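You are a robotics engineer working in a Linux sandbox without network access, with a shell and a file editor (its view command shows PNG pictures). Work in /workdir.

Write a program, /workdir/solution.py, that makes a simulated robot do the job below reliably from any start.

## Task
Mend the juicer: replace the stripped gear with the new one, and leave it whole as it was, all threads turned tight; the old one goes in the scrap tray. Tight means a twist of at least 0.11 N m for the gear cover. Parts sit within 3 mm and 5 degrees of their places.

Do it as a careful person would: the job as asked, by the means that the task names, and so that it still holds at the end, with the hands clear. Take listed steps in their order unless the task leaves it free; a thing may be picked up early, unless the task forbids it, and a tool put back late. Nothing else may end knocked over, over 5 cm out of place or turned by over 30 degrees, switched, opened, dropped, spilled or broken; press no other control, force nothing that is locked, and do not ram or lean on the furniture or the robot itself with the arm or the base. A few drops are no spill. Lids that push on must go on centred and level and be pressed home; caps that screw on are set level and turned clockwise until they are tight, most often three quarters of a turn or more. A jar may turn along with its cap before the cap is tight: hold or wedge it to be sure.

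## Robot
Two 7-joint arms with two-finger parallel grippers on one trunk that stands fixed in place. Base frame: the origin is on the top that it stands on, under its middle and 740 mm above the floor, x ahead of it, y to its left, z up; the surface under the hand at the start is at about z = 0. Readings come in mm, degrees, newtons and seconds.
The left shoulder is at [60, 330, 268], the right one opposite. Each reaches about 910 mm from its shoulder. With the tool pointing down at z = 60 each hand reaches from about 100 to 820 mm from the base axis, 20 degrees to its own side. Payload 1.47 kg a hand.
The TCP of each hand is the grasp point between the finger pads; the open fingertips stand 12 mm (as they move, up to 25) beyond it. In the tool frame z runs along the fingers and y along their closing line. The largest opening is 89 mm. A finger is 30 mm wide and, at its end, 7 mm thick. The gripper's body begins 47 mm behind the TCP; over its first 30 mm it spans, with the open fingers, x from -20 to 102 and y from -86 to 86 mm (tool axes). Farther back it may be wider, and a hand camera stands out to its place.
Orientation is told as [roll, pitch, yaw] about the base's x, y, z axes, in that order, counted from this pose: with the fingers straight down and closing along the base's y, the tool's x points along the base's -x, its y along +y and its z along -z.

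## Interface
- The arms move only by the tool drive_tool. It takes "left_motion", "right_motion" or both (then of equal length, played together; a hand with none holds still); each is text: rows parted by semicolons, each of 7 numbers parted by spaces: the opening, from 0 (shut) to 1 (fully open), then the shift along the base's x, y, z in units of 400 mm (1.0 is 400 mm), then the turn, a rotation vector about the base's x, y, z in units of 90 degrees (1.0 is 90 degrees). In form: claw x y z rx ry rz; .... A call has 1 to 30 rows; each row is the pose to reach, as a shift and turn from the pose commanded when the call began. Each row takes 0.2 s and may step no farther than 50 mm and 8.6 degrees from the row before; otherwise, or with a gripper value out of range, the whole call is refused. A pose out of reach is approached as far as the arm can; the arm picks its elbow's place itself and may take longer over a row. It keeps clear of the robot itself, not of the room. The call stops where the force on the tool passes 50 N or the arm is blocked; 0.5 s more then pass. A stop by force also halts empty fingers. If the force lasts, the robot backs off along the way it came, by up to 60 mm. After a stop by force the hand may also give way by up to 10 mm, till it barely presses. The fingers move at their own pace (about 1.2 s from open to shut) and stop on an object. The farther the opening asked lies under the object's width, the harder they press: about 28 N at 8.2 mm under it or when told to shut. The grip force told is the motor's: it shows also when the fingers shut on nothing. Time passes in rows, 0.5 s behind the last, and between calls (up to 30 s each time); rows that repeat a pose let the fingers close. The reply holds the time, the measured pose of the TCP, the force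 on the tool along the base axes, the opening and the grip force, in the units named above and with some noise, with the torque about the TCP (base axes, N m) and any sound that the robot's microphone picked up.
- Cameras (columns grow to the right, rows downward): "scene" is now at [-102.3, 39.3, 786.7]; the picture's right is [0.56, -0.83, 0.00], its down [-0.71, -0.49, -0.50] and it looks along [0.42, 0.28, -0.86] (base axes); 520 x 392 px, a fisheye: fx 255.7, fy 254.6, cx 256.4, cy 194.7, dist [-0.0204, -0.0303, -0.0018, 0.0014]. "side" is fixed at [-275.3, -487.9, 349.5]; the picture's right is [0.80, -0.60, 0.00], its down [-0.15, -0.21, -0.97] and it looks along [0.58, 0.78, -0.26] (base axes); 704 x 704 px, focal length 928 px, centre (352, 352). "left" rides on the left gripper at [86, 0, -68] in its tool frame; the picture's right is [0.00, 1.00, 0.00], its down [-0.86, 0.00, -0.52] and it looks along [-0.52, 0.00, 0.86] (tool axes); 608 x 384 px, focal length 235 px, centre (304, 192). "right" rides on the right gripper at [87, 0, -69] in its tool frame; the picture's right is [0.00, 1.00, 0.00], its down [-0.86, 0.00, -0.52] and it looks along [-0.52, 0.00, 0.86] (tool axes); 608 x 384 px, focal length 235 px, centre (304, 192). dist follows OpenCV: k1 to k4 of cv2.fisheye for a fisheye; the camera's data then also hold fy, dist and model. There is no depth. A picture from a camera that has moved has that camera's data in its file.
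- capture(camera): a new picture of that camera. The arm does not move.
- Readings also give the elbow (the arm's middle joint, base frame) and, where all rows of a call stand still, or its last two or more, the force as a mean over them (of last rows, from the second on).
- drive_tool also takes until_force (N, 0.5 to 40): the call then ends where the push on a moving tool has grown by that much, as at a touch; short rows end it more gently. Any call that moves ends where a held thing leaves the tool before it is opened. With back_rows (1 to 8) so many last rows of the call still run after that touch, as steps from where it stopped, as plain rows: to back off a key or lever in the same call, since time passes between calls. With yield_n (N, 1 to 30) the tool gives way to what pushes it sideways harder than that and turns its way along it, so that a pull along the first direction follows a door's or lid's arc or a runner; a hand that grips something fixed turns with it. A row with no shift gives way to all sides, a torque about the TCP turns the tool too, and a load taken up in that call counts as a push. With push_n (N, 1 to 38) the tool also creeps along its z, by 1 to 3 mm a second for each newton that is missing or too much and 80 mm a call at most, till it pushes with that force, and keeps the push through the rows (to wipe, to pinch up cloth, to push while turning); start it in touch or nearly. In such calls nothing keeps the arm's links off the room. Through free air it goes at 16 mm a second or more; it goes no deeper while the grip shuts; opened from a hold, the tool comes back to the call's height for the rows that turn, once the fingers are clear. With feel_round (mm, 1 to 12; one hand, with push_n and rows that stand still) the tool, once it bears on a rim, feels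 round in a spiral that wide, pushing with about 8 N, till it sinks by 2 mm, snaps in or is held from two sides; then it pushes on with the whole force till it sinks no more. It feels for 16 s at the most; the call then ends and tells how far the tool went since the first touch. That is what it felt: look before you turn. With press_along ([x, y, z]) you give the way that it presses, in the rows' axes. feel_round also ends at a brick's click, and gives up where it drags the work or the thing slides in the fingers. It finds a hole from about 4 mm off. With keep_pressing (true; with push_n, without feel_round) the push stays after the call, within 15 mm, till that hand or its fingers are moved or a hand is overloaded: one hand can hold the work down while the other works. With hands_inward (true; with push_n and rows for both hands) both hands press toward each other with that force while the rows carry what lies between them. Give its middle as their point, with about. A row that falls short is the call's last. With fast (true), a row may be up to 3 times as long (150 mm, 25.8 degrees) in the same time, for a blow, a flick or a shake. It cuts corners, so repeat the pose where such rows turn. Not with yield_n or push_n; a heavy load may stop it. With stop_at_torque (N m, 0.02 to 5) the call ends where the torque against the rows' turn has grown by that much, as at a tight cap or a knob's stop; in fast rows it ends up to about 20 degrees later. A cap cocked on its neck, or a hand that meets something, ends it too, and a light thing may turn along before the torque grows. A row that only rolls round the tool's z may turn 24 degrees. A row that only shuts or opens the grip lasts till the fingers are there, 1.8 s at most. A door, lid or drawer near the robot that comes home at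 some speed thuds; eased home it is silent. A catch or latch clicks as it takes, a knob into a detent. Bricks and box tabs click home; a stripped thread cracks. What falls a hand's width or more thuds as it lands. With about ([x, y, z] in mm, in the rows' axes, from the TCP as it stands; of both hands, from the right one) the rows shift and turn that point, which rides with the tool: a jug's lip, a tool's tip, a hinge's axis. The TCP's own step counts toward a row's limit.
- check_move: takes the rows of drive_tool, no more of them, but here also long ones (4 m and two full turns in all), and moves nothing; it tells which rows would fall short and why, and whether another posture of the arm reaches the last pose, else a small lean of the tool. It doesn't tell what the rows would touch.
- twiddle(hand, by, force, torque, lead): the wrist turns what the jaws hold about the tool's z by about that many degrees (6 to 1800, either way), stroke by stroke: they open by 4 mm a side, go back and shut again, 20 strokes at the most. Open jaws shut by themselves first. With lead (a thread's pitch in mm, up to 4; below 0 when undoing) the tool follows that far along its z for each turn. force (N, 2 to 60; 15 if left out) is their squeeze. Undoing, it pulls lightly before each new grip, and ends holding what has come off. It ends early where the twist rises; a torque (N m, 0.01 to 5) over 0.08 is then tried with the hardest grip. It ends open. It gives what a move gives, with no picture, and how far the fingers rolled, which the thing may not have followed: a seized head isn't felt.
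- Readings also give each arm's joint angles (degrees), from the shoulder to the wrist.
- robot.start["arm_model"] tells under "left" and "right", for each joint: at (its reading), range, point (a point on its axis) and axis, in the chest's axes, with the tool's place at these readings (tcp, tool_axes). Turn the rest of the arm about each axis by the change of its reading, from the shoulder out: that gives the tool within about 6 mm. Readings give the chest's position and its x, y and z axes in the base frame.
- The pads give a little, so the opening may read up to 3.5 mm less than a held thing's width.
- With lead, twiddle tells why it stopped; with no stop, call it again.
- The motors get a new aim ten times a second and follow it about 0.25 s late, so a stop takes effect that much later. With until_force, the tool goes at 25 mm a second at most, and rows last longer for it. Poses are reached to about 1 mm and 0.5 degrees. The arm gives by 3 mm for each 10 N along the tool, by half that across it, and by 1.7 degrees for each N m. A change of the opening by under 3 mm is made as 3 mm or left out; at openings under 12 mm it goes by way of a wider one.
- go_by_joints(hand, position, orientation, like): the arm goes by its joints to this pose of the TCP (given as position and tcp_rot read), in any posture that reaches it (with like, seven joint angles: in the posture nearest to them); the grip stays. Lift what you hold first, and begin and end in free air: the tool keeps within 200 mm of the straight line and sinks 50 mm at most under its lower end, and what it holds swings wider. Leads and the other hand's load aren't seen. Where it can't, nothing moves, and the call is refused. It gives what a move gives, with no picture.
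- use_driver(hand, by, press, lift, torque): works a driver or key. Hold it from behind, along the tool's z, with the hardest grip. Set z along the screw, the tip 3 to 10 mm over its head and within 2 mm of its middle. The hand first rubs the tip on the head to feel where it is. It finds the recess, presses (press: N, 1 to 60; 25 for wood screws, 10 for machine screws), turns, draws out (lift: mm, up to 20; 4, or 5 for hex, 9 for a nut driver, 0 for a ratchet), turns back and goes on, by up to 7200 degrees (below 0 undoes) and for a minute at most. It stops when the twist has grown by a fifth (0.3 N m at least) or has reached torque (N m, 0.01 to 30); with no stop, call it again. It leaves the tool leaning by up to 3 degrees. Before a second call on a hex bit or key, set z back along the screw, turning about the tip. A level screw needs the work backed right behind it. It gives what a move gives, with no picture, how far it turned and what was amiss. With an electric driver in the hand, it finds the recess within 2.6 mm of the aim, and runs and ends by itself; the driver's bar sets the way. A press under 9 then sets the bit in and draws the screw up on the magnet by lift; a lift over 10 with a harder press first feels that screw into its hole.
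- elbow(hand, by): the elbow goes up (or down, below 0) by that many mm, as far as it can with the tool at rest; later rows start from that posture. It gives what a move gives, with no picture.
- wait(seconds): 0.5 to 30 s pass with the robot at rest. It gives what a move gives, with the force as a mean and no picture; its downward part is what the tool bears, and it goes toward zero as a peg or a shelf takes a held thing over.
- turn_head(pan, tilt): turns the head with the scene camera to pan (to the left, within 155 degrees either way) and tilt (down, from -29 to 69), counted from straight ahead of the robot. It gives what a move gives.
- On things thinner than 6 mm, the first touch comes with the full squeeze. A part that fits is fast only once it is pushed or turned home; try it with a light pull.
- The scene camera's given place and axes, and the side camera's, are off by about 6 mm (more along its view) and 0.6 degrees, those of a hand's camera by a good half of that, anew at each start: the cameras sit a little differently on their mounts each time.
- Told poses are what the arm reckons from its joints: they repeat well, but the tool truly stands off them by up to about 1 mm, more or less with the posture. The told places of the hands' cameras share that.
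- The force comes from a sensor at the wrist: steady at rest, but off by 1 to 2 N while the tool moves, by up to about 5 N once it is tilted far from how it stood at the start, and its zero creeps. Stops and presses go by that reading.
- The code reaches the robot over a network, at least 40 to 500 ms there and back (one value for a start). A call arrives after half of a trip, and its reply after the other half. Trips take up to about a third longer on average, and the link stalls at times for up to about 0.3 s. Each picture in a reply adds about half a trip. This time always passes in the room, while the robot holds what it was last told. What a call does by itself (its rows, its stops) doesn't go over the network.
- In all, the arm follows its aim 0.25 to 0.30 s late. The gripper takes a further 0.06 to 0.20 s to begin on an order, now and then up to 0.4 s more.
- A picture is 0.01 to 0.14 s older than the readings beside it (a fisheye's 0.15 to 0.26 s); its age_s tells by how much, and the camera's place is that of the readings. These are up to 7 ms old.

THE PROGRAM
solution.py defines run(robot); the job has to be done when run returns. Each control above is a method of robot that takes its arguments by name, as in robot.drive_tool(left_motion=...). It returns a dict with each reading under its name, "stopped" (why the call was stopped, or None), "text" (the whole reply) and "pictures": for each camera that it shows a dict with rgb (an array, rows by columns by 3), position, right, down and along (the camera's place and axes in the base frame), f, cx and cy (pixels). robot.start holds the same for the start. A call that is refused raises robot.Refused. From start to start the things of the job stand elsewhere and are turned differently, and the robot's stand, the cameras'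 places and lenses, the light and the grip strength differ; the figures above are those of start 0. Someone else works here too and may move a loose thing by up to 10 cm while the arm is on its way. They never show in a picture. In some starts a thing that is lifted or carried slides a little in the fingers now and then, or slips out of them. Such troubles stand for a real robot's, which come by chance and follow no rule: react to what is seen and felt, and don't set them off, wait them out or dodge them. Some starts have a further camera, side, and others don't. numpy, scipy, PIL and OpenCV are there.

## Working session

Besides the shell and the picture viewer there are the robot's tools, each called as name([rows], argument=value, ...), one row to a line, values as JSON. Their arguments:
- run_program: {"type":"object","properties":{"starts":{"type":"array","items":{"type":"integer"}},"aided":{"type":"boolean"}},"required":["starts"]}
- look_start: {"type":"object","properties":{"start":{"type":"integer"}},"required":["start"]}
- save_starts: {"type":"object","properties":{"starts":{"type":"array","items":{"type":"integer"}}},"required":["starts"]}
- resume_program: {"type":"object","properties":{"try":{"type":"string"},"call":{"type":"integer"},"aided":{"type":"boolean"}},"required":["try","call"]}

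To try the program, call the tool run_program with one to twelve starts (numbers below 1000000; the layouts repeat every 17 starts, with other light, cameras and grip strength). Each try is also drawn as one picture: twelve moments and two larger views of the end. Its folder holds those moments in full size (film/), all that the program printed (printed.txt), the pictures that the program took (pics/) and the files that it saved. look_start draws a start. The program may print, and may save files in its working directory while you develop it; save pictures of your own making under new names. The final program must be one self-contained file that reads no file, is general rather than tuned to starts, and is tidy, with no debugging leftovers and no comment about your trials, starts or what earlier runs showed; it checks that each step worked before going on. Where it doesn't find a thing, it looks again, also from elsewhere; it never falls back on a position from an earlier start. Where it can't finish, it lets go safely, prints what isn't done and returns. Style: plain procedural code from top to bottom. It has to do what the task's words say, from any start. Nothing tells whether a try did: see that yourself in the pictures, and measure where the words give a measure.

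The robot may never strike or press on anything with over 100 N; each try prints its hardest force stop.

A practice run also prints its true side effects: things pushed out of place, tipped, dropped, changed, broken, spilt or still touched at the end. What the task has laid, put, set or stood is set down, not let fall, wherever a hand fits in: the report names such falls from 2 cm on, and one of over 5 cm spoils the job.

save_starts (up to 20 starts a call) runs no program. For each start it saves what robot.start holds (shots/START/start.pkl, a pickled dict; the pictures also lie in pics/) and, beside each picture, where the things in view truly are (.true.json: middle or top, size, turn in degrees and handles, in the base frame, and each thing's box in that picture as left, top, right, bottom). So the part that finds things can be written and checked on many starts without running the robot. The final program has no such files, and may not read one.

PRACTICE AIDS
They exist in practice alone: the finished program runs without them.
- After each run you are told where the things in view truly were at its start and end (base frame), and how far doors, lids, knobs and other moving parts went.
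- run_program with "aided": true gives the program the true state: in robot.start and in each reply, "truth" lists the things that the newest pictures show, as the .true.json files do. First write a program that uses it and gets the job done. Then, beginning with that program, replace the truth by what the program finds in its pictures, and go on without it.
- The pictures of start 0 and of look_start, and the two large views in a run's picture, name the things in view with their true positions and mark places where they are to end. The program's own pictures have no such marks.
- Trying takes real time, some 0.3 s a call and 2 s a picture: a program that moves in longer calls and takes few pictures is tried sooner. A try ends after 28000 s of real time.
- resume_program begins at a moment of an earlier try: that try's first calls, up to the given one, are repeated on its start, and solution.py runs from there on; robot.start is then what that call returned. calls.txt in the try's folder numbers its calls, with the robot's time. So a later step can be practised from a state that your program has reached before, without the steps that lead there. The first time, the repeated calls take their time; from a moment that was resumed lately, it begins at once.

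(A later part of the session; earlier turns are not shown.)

View /workdir/pics/scenes0.png

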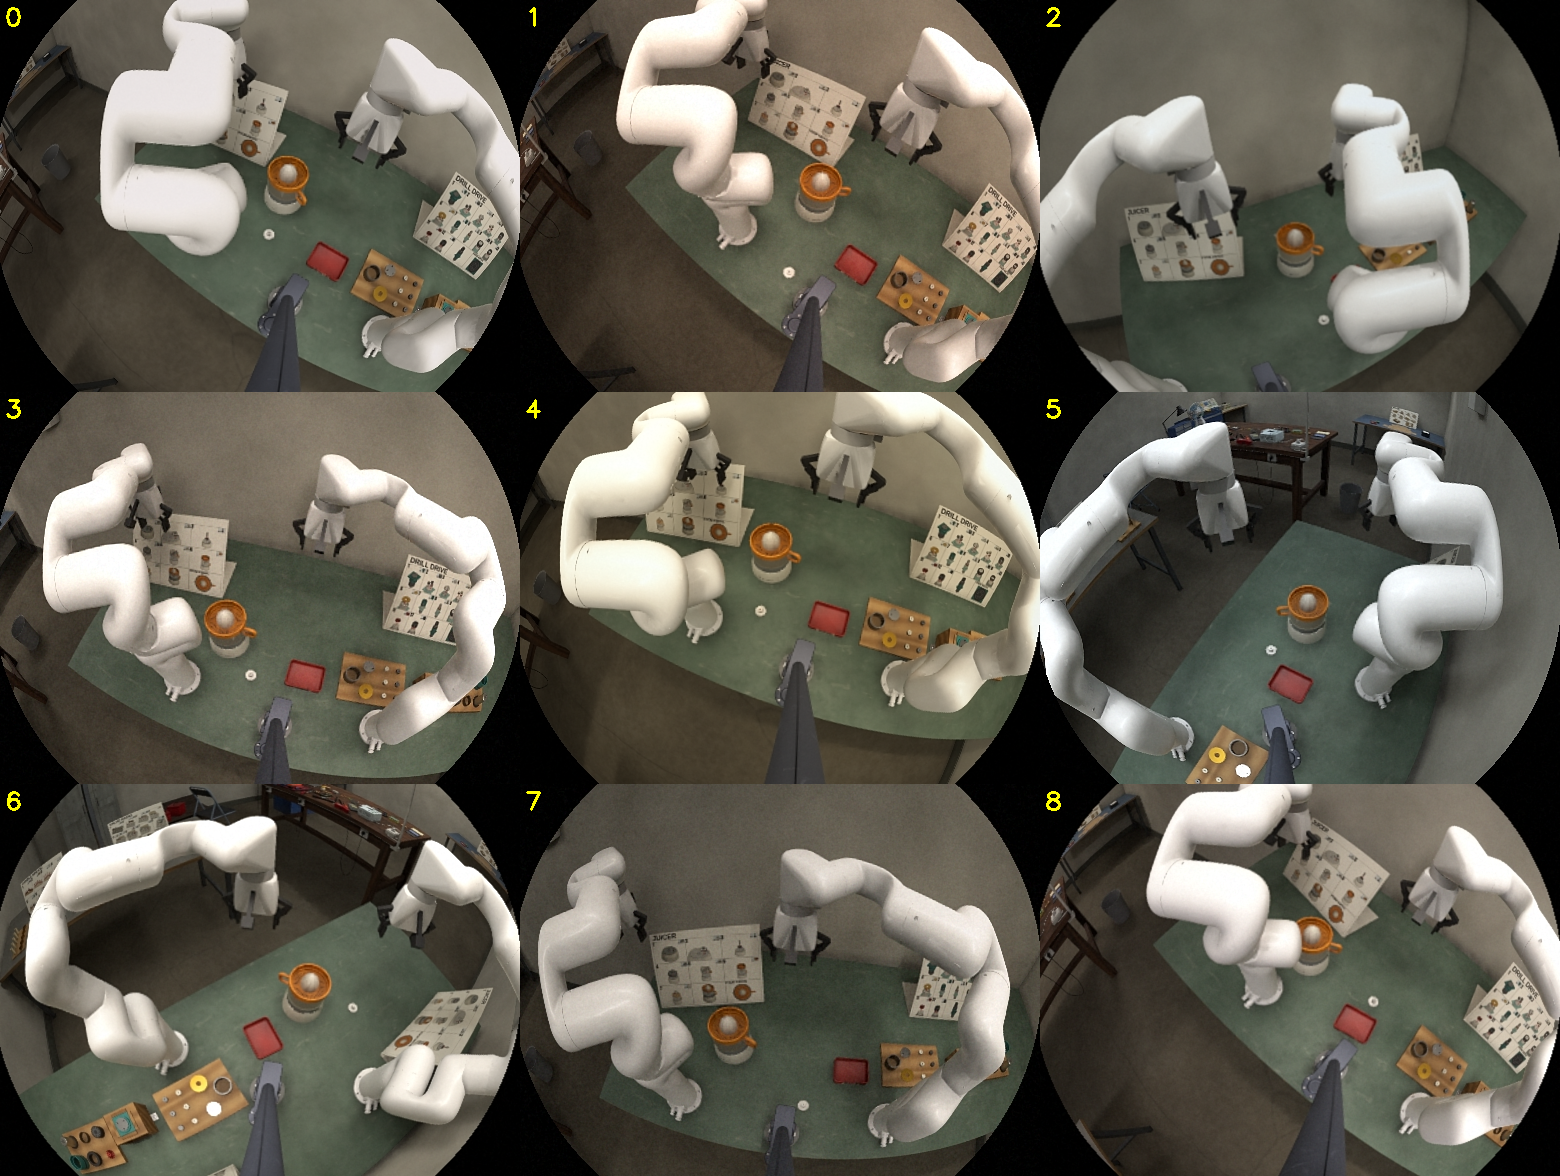

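View /workdir/pics/scenes1.png

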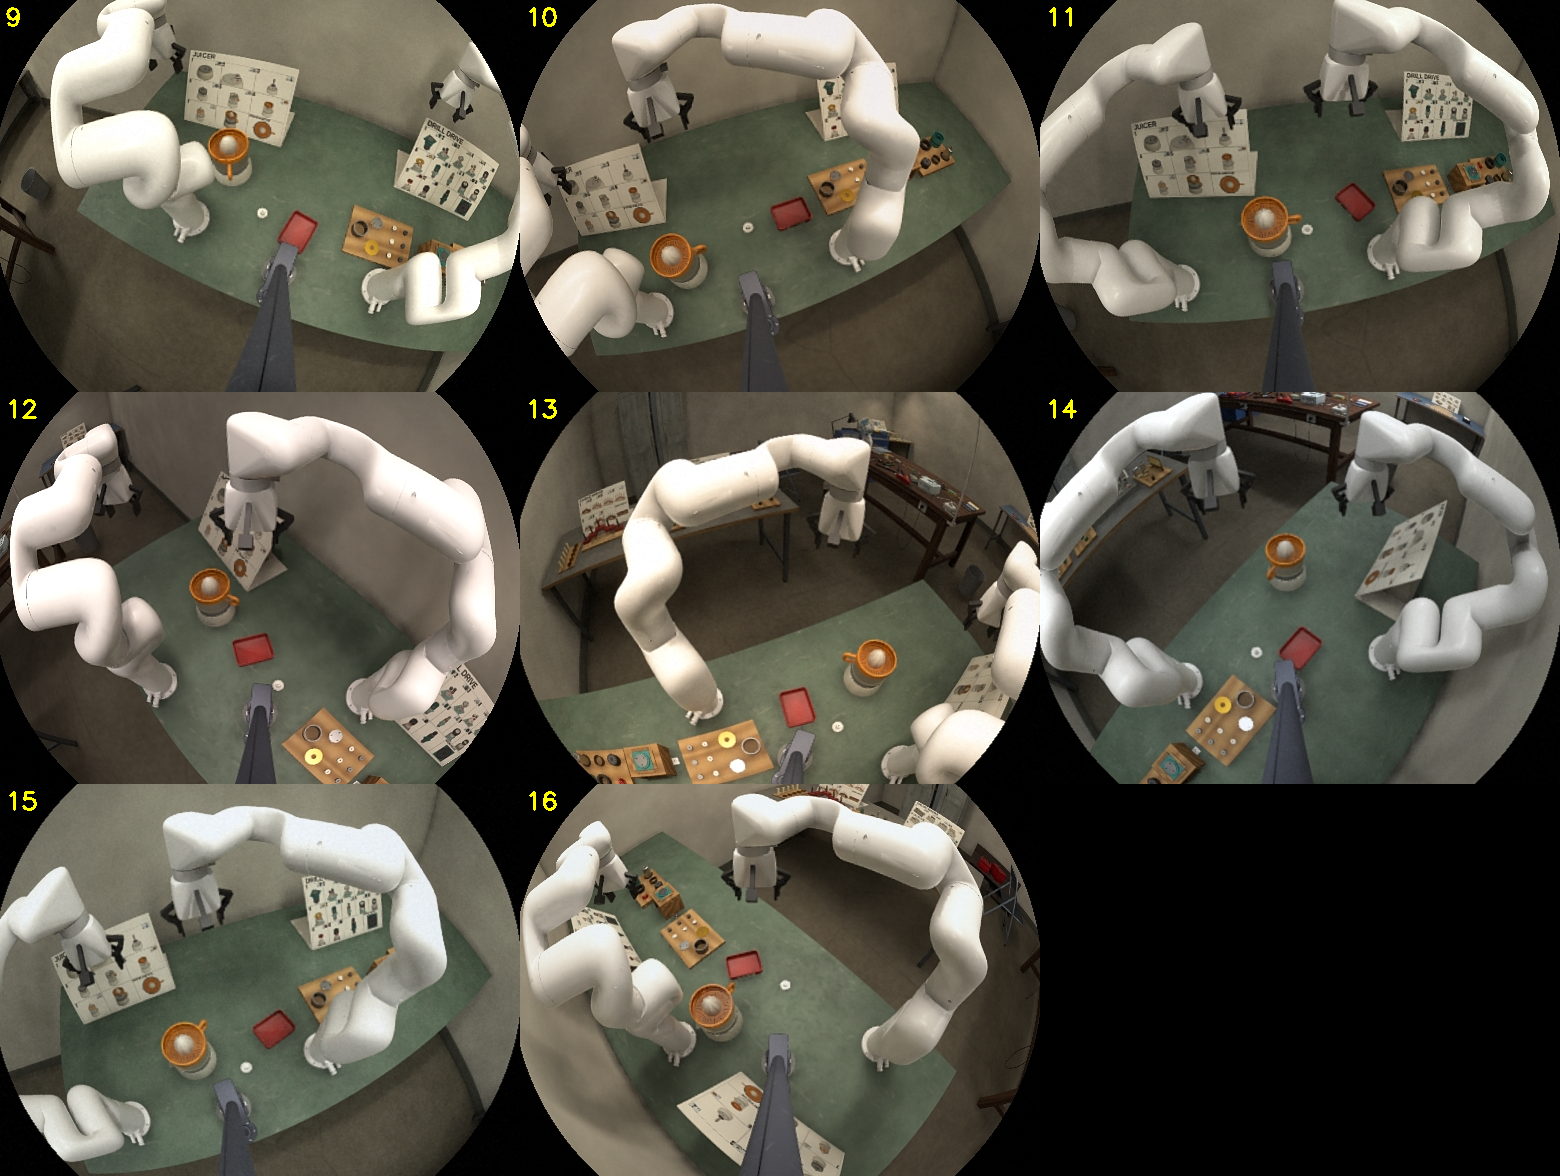

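View /workdir/pics/z.png

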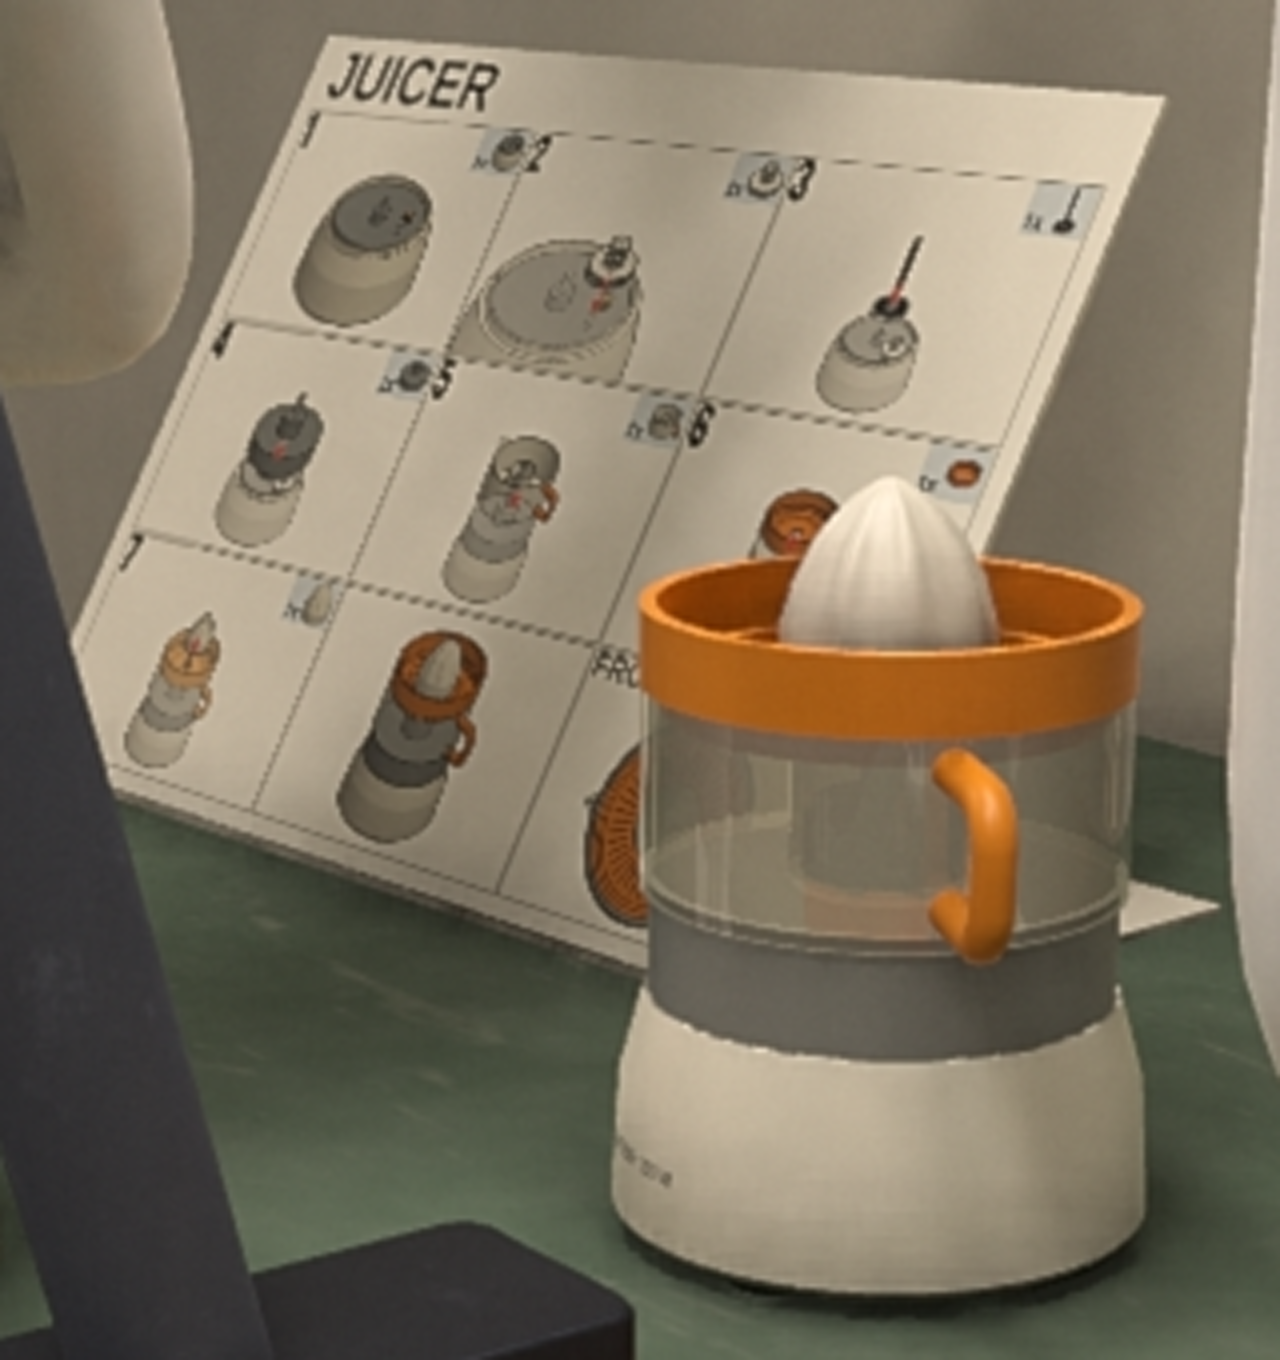

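```bash
mkdir -p /workdir/dev; cd /workdir; cat > dev/lib0.py <<'EOF'
import numpy as np, cv2, pickle, json
from scipy.spatial.transform import Rotation as Rot
R0=np.diag([-1.,1.,-1.])
S={}
def rot_of(rpy): return Rot.from_euler('xyz',rpy,degrees=True).as_matrix()@R0
def rpy_of(R): return Rot.from_matrix(R@R0).as_euler('xyz',degrees=True)
def down(yaw,pitch=0,roll=0): return rot_of([roll,pitch,yaw])
def init(robot):
    S['robot']=robot; S['r']=robot.start; S['n']=0
    S['claw']={h:min(1,robot.start[h+'_width']/88.8) for h in('left','right')}
def pose(h):
    r=S['r']; return np.array(r[h+'_position'],float),rot_of(r[h+'_tcp_rot'])
def note(r,h,tag=''):
    if h+'_position' in r: S['r']=r
    print(tag,'t',r.get('clock'),h,r[h+'_position'],r[h+'_tcp_rot'],'F',r[h+'_force'],'M',r[h+'_moment'],'w',r[h+'_width'],r[h+'_finger_force'],'J',r[h+'_joint angles'],'STOP',r['stopped'])
    ex=[l for l in r['text'].split('\n') if not l.startswith(('left_','right_','clock','chest','head'))]
    if ex: print('   >>',ex)
    return r
def rows(claw,dp,rv,n):
    return '; '.join('%.4f '%claw+' '.join('%.5f'%v for v in list(dp*(i+1)/n/400)+list(rv*(i+1)/n/90)) for i in range(n))
def rel(h,dp=(0,0,0),rv=(0,0,0),claw=None,step=40,astep=8,n=None,hold=0,tag='',**kw):
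    dp=np.array(dp,float); rv=np.array(rv,float)
    if claw is not None: S['claw'][h]=claw
    if n is None: n=int(max(1,np.ceil(np.linalg.norm(dp)/step),np.ceil(np.linalg.norm(rv)/astep)))
    t=rows(S['claw'][h],dp,rv,n)
    t+=('; '+t.split('; ')[-1])*hold
    return note(S['robot'].drive_tool(**{h+'_motion':t},**kw),h,tag)
def goto(h,p,R=None,claw=None,step=40,tag='',**kw):
    p0,Rc=pose(h)
    if R is None: R=Rc
    dp=np.array(p,float)-p0; rv=Rot.from_matrix(R@Rc.T).as_rotvec(degrees=True)
    n=int(max(1,np.ceil(np.linalg.norm(dp)/step),np.ceil(np.linalg.norm(rv)/8)))
    k=int(np.ceil(n/30))
    for i in range(k):
        r=rel(h,dp/k,rv/k,claw,step,tag=tag,**kw)
        if r['stopped']: break
    return r
def snap(cam,name):
    r=S['robot'].capture(camera=cam)
    p=r['pictures'][cam]
    cv2.imwrite(name+'.png',p['rgb'][:,:,::-1])
    pickle.dump({'pic':p,'truth':r.get('truth'),'r':{k:v for k,v in r.items() if k!='pictures'}},open(name+'.pkl','wb'))
    return r
def truth(r=None,names=None):
    r=r or S['r']
    t=r.get('truth')
    if isinstance(t,dict): t=t.get('things',t)
    for x in t or []:
        if any(k in x['name'] for k in ('juic','gear','strain','scrap')) and 'leaflet' not in x['name']: print('   T',{k:v for k,v in x.items() if k!='box'})
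EOF
cat > dev/e1.py <<'EOF'
def run(robot):
    init(robot)
    print(robot.start.keys())
    print(robot.start.get('truth'))
    h='left'
    # leaflet: centre 464,534,133
    r=goto(h,[400,530,290],down(0,-20))
    print(r.keys(), list(r['pictures']))
    print(r['text'])
    r=snap(h,'leaf0'); print(r.keys()); print(r['text']); truth(r)
    for i,(y,z,x) in enumerate([(640,255,400),(530,255,410),(420,255,420),(420,180,370),(530,180,360),(640,180,350)]):
        goto(h,[x,y,z],down(0,-25))
        snap(h,'leaf%d'%(i+1))
    goto(h,[330,400,330],down(0))
    h='right'
    goto(h,[310,192,260],down(0))
    truth(snap(h,'j0'))
    goto(h,[380,192,230],down(0,31))
    truth(snap(h,'j1'))
    snap('side','s1')
    goto(h,[310,100,300],down(0))
    goto(h,[165,100,250],down(90))
    goto(h,[165,159,60],down(90))
    truth(snap(h,'g0'))
    goto(h,[165,159,25],down(90))
    truth(snap(h,'g1'))
    snap('side','s2')
    goto(h,[165,100,250],down(90))
EOF
cat dev/lib0.py dev/e1.py > solution.py
```

```text
(no output)
```

run_program(starts=[0], aided=true)

```text
start 0: the program ran to its end; ended at 29 s after 28 calls; force stops 0; side effects: none; picture: runs/002_start0/film.png
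truly, at the start (base frame, mm): juicer base middle [310.0, 192.0, 40.0], turned -115.0 degrees; new gear middle [165.0, 159.0, 10.0], turned -47.0 degrees; juice jug middle [306.0, 182.0, 115.0], turned -115.0 degrees; strainer middle [310.0, 192.0, 147.0], turned -115.0 degrees; juicing cone middle [310.0, 192.0, 165.0], turned -115.0 degrees; gear cover middle [310.0, 192.0, 87.0], turned -115.0 degrees; press scrap top [185.0, -50.0, 4.0], turned -90.0 degrees; juicer leaflet middle [464.0, 534.0, 133.0], turned -85.0 degrees; scrap tray middle [185.0, -50.0, 13.0], turned -90.0 degrees; ring gear middle [220.0, -200.0, 29.0], turned -90.0 degrees
truly, at the end (base frame, mm): juicer base middle [310.0, 192.0, 40.0], turned -115.0 degrees; new gear middle [165.0, 159.0, 10.0], turned -47.0 degrees; juice jug middle [306.0, 182.0, 115.0], turned -115.0 degrees; strainer middle [310.0, 192.0, 147.0], turned -115.0 degrees; juicing cone middle [310.0, 192.0, 165.0], turned -115.0 degrees; gear cover middle [310.0, 192.0, 87.0], turned -115.0 degrees; press scrap top [185.0, -50.0, 4.0], turned -90.0 degrees; scrap tray middle [185.0, -50.0, 13.0], turned -90.0 degrees; juicer leaflet middle [464.0, 534.0, 133.0], turned -85.0 degrees; ring gear middle [220.0, -200.0, 29.0], turned -90.0 degrees; wear plate middle [175.0, -260.0, 23.0], turned -90.0 degrees; planet carrier middle [265.0, -260.0, 23.0], turned -90.0 degrees
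tre': [310.0, 192.0, 147.0], 'size': [123.0, 123.0, 28.0], 'yaw': -115.0, 'tilt': 0, 'foot_top_z': [133.0, 161.0]}
   T {'name': 'juicing cone', 'centre': [310.0, 192.0, 165.0], 'size': [54.0, 54.0, 52.0], 'yaw': -115.0, 'tilt': 0, 'foot_top_z': [139.0, 191.0]}
   T {'name': 'gear cover', 'centre': [310.0, 192.0, 87.0], 'size': [118.0, 118.0, 49.0], 'yaw': -115.0, 'tilt': 0, 'foot_top_z': [62.0, 111.0]}
   T {'name': 'press scrap', 'top': [185.0, -50.0, 4.0], 'size': [114.0, 84.0], 'yaw': -90.0}
   T {'name': 'scrap tray', 'centre': [185.0, -50.0, 13.0], 'size': [120.0, 90.0, 25.0], 'yaw': -90.0, 'tilt': 0, 'foot_top_z': [0.0, 25.0]}
   T {'name': 'ring gear', 'centre': [220.0, -200.0, 29.0], 'size': [53.0, 53.0, 29.0], 'yaw': -90.0, 'tilt': 0, 'foot_top_z': [14.0, 43.0]}
 t 26.7 right [164.8, 159.2, 26.0] [0.0, -0.4, 89.9] F [0.2, -0.6, 0.0] M [0.09, 0.03, 0.0] w 88.8 0.2 J [10.2, 75.4, 82.5, 115.7, -79.9, 76.8, -146.1] STOP None
   >> ["right joints allow a turn about the tool's z of: [360.0, -30.0]"]
   T {'name': 'juicer base', 'centre': [310.0, 192.0, 40.0], 'size': [136.0, 136.0, 80.0], 'yaw': -115.0, 'tilt': 0, 'foot_top_z': [0.0, 81.0]}
   T {'name': 'new gear', 'centre': [165.0, 159.0, 10.0], 'size': [33.0, 33.0, 19.0], 'yaw': -47.0, 'tilt': 0, 'foot_top_z': [0.0, 19.0]}
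   T {'name': 'juice jug', 'centre': [306.0, 182.0, 115.0], 'size': [178.0, 122.0, 52.0], 'yaw': -115.0, 'tilt': 0, 'foot_top_z': [89.0, 141.0]}
   T {'name': 'strainer', 'centre': [310.0, 192.0, 147.0], 'size': [123.0, 123.0, 28.0], 'yaw': -115.0, 'tilt': 0, 'foot_top_z': [133.0, 161.0]}
   T {'name': 'juicing cone', 'centre': [310.0, 192.0, 165.0], 'size': [54.0, 54.0, 52.0], 'yaw': -115.0, 'tilt': 0, 'foot_top_z': [139.0, 191.0]}
   T {'name': 'gear cover', 'centre': [310.0, 192.0, 87.0], 'size': [118.0, 118.0, 49.0], 'yaw': -115.0, 'tilt': 0, 'foot_top_z': [62.0, 111.0]}
   T {'name': 'press scrap', 'top': [185.0, -50.0, 4.0], 'size': [114.0, 84.0], 'yaw': -90.0}
   T {'name': 'scrap tray', 'centre': [185.0, -50.0, 13.0], 'size': [120.0, 90.0, 25.0], 'yaw': -90.0, 'tilt': 0, 'foot_top_z': [0.0, 25.0]}
   T {'name': 'ring gear', 'centre': [220.0, -200.0, 29.0], 'size': [53.0, 53.0, 29.0], 'yaw': -90.0, 'tilt': 0, 'foot_top_z': [14.0, 43.0]}
 t 28.7 right [164.8, 100.3, 249.8] [0.1, 0.1, 90.0] F [-0.2, -0.4, 0.2] M [0.06, -0.04, -0.01] w 88.8 0.1 J [-1.6, 63.5, 111.5, 114.6, -56.8, 96.5, -149.9] STOP None
   >> ["right joints allow a turn about the tool's z of: [120.0, -30.0]"]
```

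```bash
cd /workdir; ls runs/* runs/002_start0/*/; cut -c1-330 runs/002_start0/printed.txt | grep -v '   T ' | head -90; cat runs/002_start0/calls.txt | cut -c1-200 | head
```

```text
runs/002_start0:
calls.txt
film
film.png
g0.pkl
g0.png
g1.pkl
g1.png
j0.pkl
j0.png
j1.pkl
j1.png
leaf0.pkl
leaf0.png
leaf1.pkl
leaf1.png
leaf2.pkl
leaf2.png
leaf3.pkl
leaf3.png
leaf4.pkl
leaf4.png
leaf5.pkl
leaf5.png
leaf6.pkl
leaf6.png
pics
printed.txt
s1.pkl
s1.png
s2.pkl
s2.png
solution.py

runs/002_start0/film/:
00_0s.png
01_0s.png
02_6s.png
03_6s.png
04_12s.png
05_12s.png
06_18s.png
07_18s.png
08_24s.png
09_24s.png
10_29s.png
11_29s.png

runs/002_start0/pics/:
000_left.json
000_left.png
000_right.json
000_right.png
000_scene.json
000_scene.png
000_side.json
000_side.png
002_left.json
002_left.png
004_left.json
004_left.png
007_left.json
007_left.png
009_left.json
009_left.png
011_left.json
011_left.png
013_left.json
013_left.png
016_left.json
016_left.png
019_right.json
019_right.png
022_right.json
022_right.png
023_side.json
023_side.png
028_right.json
028_right.png
030_right.json
030_right.png
031_side.json
031_side.png
dict_keys(['stopped', 'text', 'clock', 'left_position', 'left_tcp_rot', 'left_force', 'left_moment', 'left_width', 'left_finger_force', 'left_joint angles', 'left_elbow', 'right_position', 'right_tcp_rot', 'right_force', 'right_moment', 'right_width', 'right_finger_force', 'right_joint angles', 'right_elbow', 'chest position', '
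[{'name': 'juicer base', 'centre': [310.0, 192.0, 40.0], 'size': [136.0, 136.0, 80.0], 'yaw': -115.0, 'tilt': 0, 'foot_top_z': [0.0, 81.0]}, {'name': 'new gear', 'centre': [165.0, 159.0, 10.0], 'size': [33.0, 33.0, 19.0], 'yaw': -47.0, 'tilt': 0, 'foot_top_z': [0.0, 19.0]}, {'name': 'juice jug', 'centre': [306.0, 182.0, 115.0], 
 t 1.6 left [399.6, 529.9, 289.6] [-0.4, -19.8, 0.0] F [0.0, 0.1, -0.5] M [-0.02, -0.03, 0.0] w 88.8 0.1 J [-52.0, -29.6, 13.2, 138.7, 23.2, 56.9, 129.9] STOP None
   >> ["left joints allow a turn about the tool's z of: [360.0, -80.0]"]
dict_keys(['stopped', 'text', 'clock', 'left_position', 'left_tcp_rot', 'left_force', 'left_moment', 'left_width', 'left_finger_force', 'left_joint angles', 'left_elbow', 'right_position', 'right_tcp_rot', 'right_force', 'right_moment', 'right_width', 'right_finger_force', 'right_joint angles', 'right_elbow', "left joints allow 
clock: 1.6
left_position: [399.6, 529.9, 289.6]
left_tcp_rot: [-0.4, -19.8, 0.0]
left_force: [0.0, 0.1, -0.5]
left_moment: [-0.02, -0.03, 0.0]
left_width: 88.8
left_finger_force: 0.1
left_joint angles: [-52.0, -29.6, 13.2, 138.7, 23.2, 56.9, 129.9]
left_elbow: [8.0, 243.9, 548.1]
right_position: [319.4, 28.6, 367.6]
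right_tcp_rot: [0.0, 0.0, 0.0]
right_force: [-0.1, -0.1, 0.3]
right_moment: [0.02, -0.01, 0.0]
right_width: 88.8
right_finger_force: 0.0
right_joint angles: [49.6, -6.5, 4.2, 101.2, 0.5, 85.3, -126.2]
right_elbow: [69.1, -313.0, 564.9]
left joints allow a turn about the tool's z of: [360.0, -80.0]
chest position: [0.2, -0.0, 267.9]
chest axes: [[1.0, 0.0, 0.0], [0.0, 1.0, 0.0], [0.0, 0.0, 1.0]]
head pan, tilt: [34.3, 59.8]
dict_keys(['stopped', 'text', 'taken', 'truth', 'pictures'])
taken
 t 3.7 left [401.1, 638.8, 256.2] [0.6, -25.1, -0.4] F [-0.1, 0.0, 0.1] M [-0.01, -0.02, -0.01] w 88.8 0.0 J [-53.8, -14.2, 4.4, 133.3, 27.3, 46.9, 114.1] STOP None
   >> ["left joints allow a turn about the tool's z of: [350.0, -60.0]"]
 t 5.8 left [409.6, 530.9, 254.2] [-0.3, -25.0, 0.3] F [-0.2, 0.0, 0.1] M [-0.01, -0.02, 0.0] w 88.8 0.0 J [-48.8, -28.6, 11.8, 145.7, 29.5, 45.7, 125.0] STOP None
   >> ["left joints allow a turn about the tool's z of: [360.0, -70.0]"]
 t 7.1 left [419.4, 420.5, 255.0] [0.1, -25.0, 0.3] F [-0.5, 0.0, 0.1] M [-0.01, -0.05, -0.01] w 88.8 0.0 J [-43.4, -41.5, 23.7, 152.8, 34.4, 46.7, 138.6] STOP None
   >> ["left joints allow a turn about the tool's z of: [360.0, -60.0]"]
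 t 8.4 left [370.1, 420.4, 180.4] [-0.2, -25.1, -0.2] F [-0.2, 0.2, 0.0] M [-0.02, -0.03, -0.01] w 88.8 0.0 J [-38.3, -46.3, 21.4, 168.3, 40.7, 38.3, 131.2] STOP None
   >> ["left joints allow a turn about the tool's z of: [360.0, -60.0]"]
 t 10.5 left [360.7, 528.9, 179.6] [0.4, -25.1, -0.1] F [-0.2, 0.0, 0.0] M [0.0, -0.03, 0.0] w 88.8 0.1 J [-47.3, -30.7, 8.6, 159.8, 35.4, 35.4, 114.3] STOP None
   >> ["left joints allow a turn about the tool's z of: [360.0, -70.0]"]
 t 11.8 left [349.8, 640.5, 180.0] [-0.4, -25.0, 0.0] F [-0.2, 0.2, -0.1] M [-0.02, -0.04, -0.01] w 88.8 0.0 J [-52.0, -13.1, -2.0, 144.4, 32.9, 38.5, 101.6] STOP None
   >> ["left joints allow a turn about the tool's z of: [340.0, -80.0]"]
 t 14.1 left [329.5, 399.2, 330.2] [0.7, -0.1, -0.1] F [-0.3, -0.5, 0.0] M [0.06, -0.05, 0.0] w 88.8 0.0 J [-48.4, -44.3, 22.7, 133.7, 15.1, 87.9, 147.7] STOP None
   >> ["left joints allow a turn about the tool's z of: [360.0, -60.0]"]
 t 15.8 right [309.6, 192.1, 259.3] [-0.1, 0.0, 0.0] F [-0.2, -0.2, 0.2] M [0.04, -0.03, 0.0] w 88.8 0.0 J [55.9, 20.9, 10.6, 84.9, -4.0, 74.6, -113.0] STOP None
   >> ["right joints allow a turn about the tool's z of: [300.0, -60.0]"]
 t 17.6 right [380.0, 191.6, 229.9] [0.2, 31.0, 0.1] F [-0.3, 0.2, 0.1] M [-0.05, -0.05, 0.03] w 88.8 0.0 J [43.7, 56.2, 14.7, 35.0, 13.3, 108.1, -123.9] STOP None
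   >> ["right joints allow a turn about the tool's z of: [300.0, -50.0]"]
 t 19.4 right [310.4, 100.4, 300.5] [-0.1, 0.0, -0.2] F [-0.2, -0.2, 0.1] M [0.02, -0.01, 0.0] w 88.8 0.2 J [47.0, 3.8, 13.2, 100.7, -0.9, 75.7, -119.3] STOP None
   >> ["right joints allow a turn about the tool's z of: [290.0, -50.0]"]
 t 24.2 right [164.8, 99.7, 250.0] [0.1, -0.1, 90.1] F [-0.5, -0.5, 0.1] M [0.08, -0.07, -0.01] w 88.8 0.1 J [-1.6, 64.1, 111.8, 114.7, -57.2, 96.8, -149.8] STOP None
   >> ["right joints allow a turn about the tool's z of: [120.0, -30.0]"]
 t 25.8 right [165.2, 158.9, 59.5] [-0.1, 0.3, 89.9] F [-0.2, 0.1, 0.1] M [-0.01, -0.04, 0.0] w 88.8 0.0 J [9.9, 73.7, 86.6, 114.8, -76.4, 80.6, -146.9] STOP None
   >> ["right joints allow a turn about the tool's z of: [360.0, -30.0]"]
 t 26.7 right [164.8, 159.2, 26.0] [0.0, -0.4, 89.9] F [0.2, -0.6, 0.0] M [0.09, 0.03, 0.0] w 88.8 0.2 J [10.2, 75.4, 82.5, 115.7, -79.9, 76.8, -146.1] STOP None
   >> ["right joints allow a turn about the tool's z of: [360.0, -30.0]"]
 t 28.7 right [164.8, 100.3, 249.8] [0.1, 0.1, 90.0] F [-0.2, -0.4, 0.2] M [0.06, -0.04, -0.01] w 88.8 0.1 J [-1.6, 63.5, 111.5, 114.6, -56.8, 96.5, -149.9] STOP None
   >> ["right joints allow a turn about the tool's z of: [120.0, -30.0]"]
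1 1.6 s drive_tool
2 1.7 s capture
3 3.7 s drive_tool
4 3.8 s capture
5 5.8 s drive_tool
6 5.8 s capture
7 7.1 s drive_tool
8 7.1 s capture
9 8.4 s drive_tool
10 8.4 s capture
```

View /workdir/runs/002_start0/film.png

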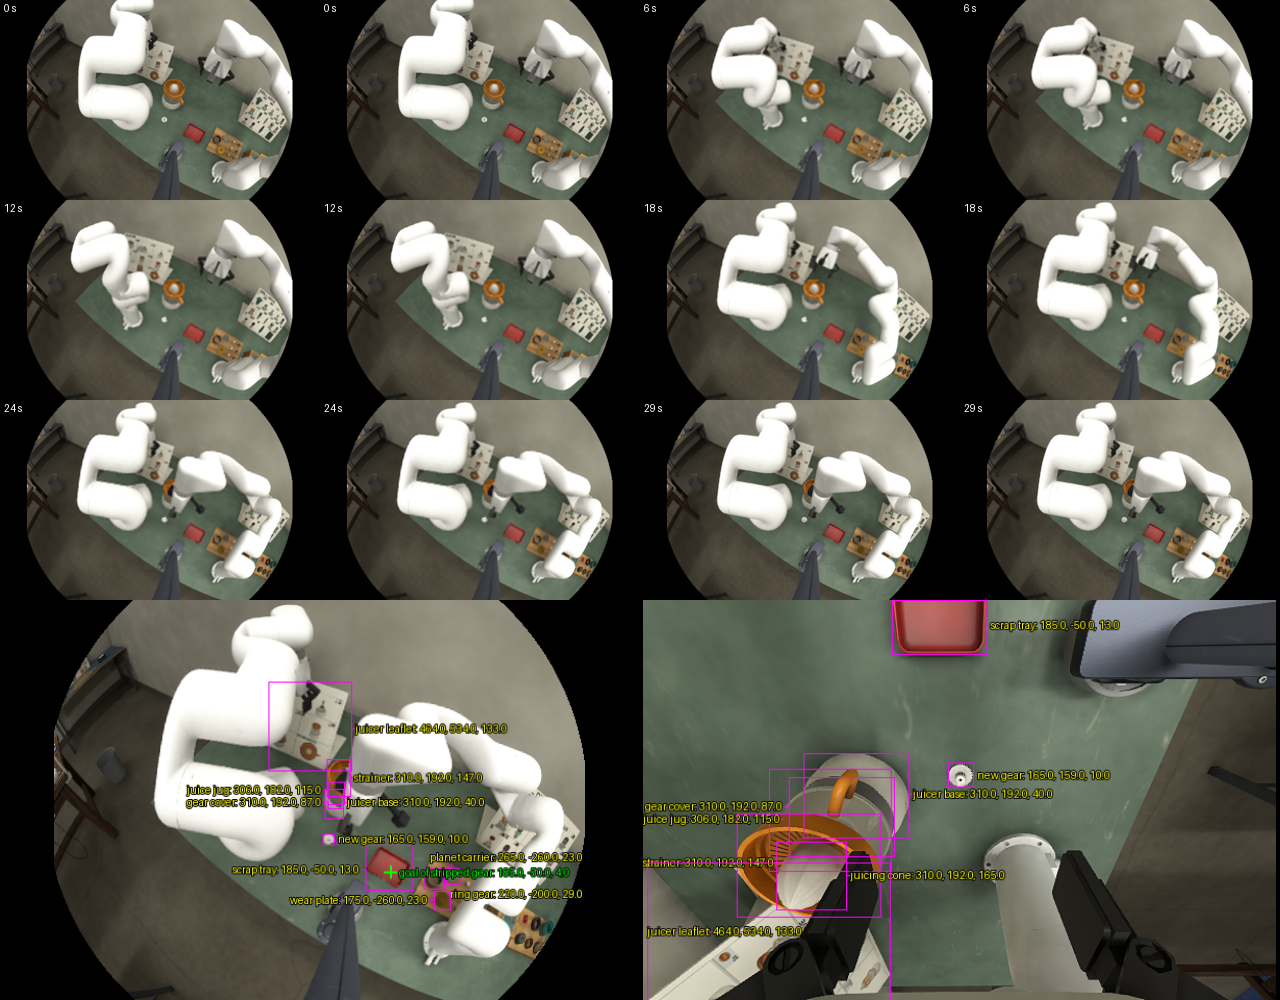

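```bash
cd /workdir; cat > dev/mont.py <<'EOF'
import sys,cv2,numpy as np
# usage: mont.py out scale cols [rot] files...
out,sc,cols=sys.argv[1],float(sys.argv[2]),int(sys.argv[3]); fs=sys.argv[4:]
rot=False;crop=None
if fs[0]=='rot': rot=True; fs=fs[1:]
if fs[0].startswith('crop='): crop=list(map(int,fs[0][5:].split(','))); fs=fs[1:]
ims=[]
for f in fs:
    im=cv2.imread(f)
    if im is None: print('missing',f); continue
    if crop: im=im[crop[1]:crop[3],crop[0]:crop[2]]
    if rot: im=im[::-1,::-1]
    im=cv2.resize(im,None,fx=sc,fy=sc,interpolation=cv2.INTER_CUBIC if sc>1 else cv2.INTER_AREA)
    cv2.putText(im,'/'.join(f.split('/')[-2:]).replace('.png',''),(4,14),0,0.45,(0,255,255),1)
    ims.append(im)
H=max(i.shape[0] for i in ims);W=max(i.shape[1] for i in ims)
ims=[cv2.copyMakeBorder(i,0,H-i.shape[0],0,W-i.shape[1],cv2.BORDER_CONSTANT) for i in ims]
while len(ims)%cols: ims.append(ims[0]*0)
cv2.imwrite(out,np.vstack([np.hstack(ims[i:i+cols]) for i in range(0,len(ims),cols)]))
EOF
R=runs/002_start0; python3 dev/mont.py pics/a.png 1.4 2 rot $R/leaf[1-6].png; python3 dev/mont.py pics/b.png 1.5 2 $R/j0.png $R/j1.png $R/g0.png $R/g1.png
```

```text
(no output)
```

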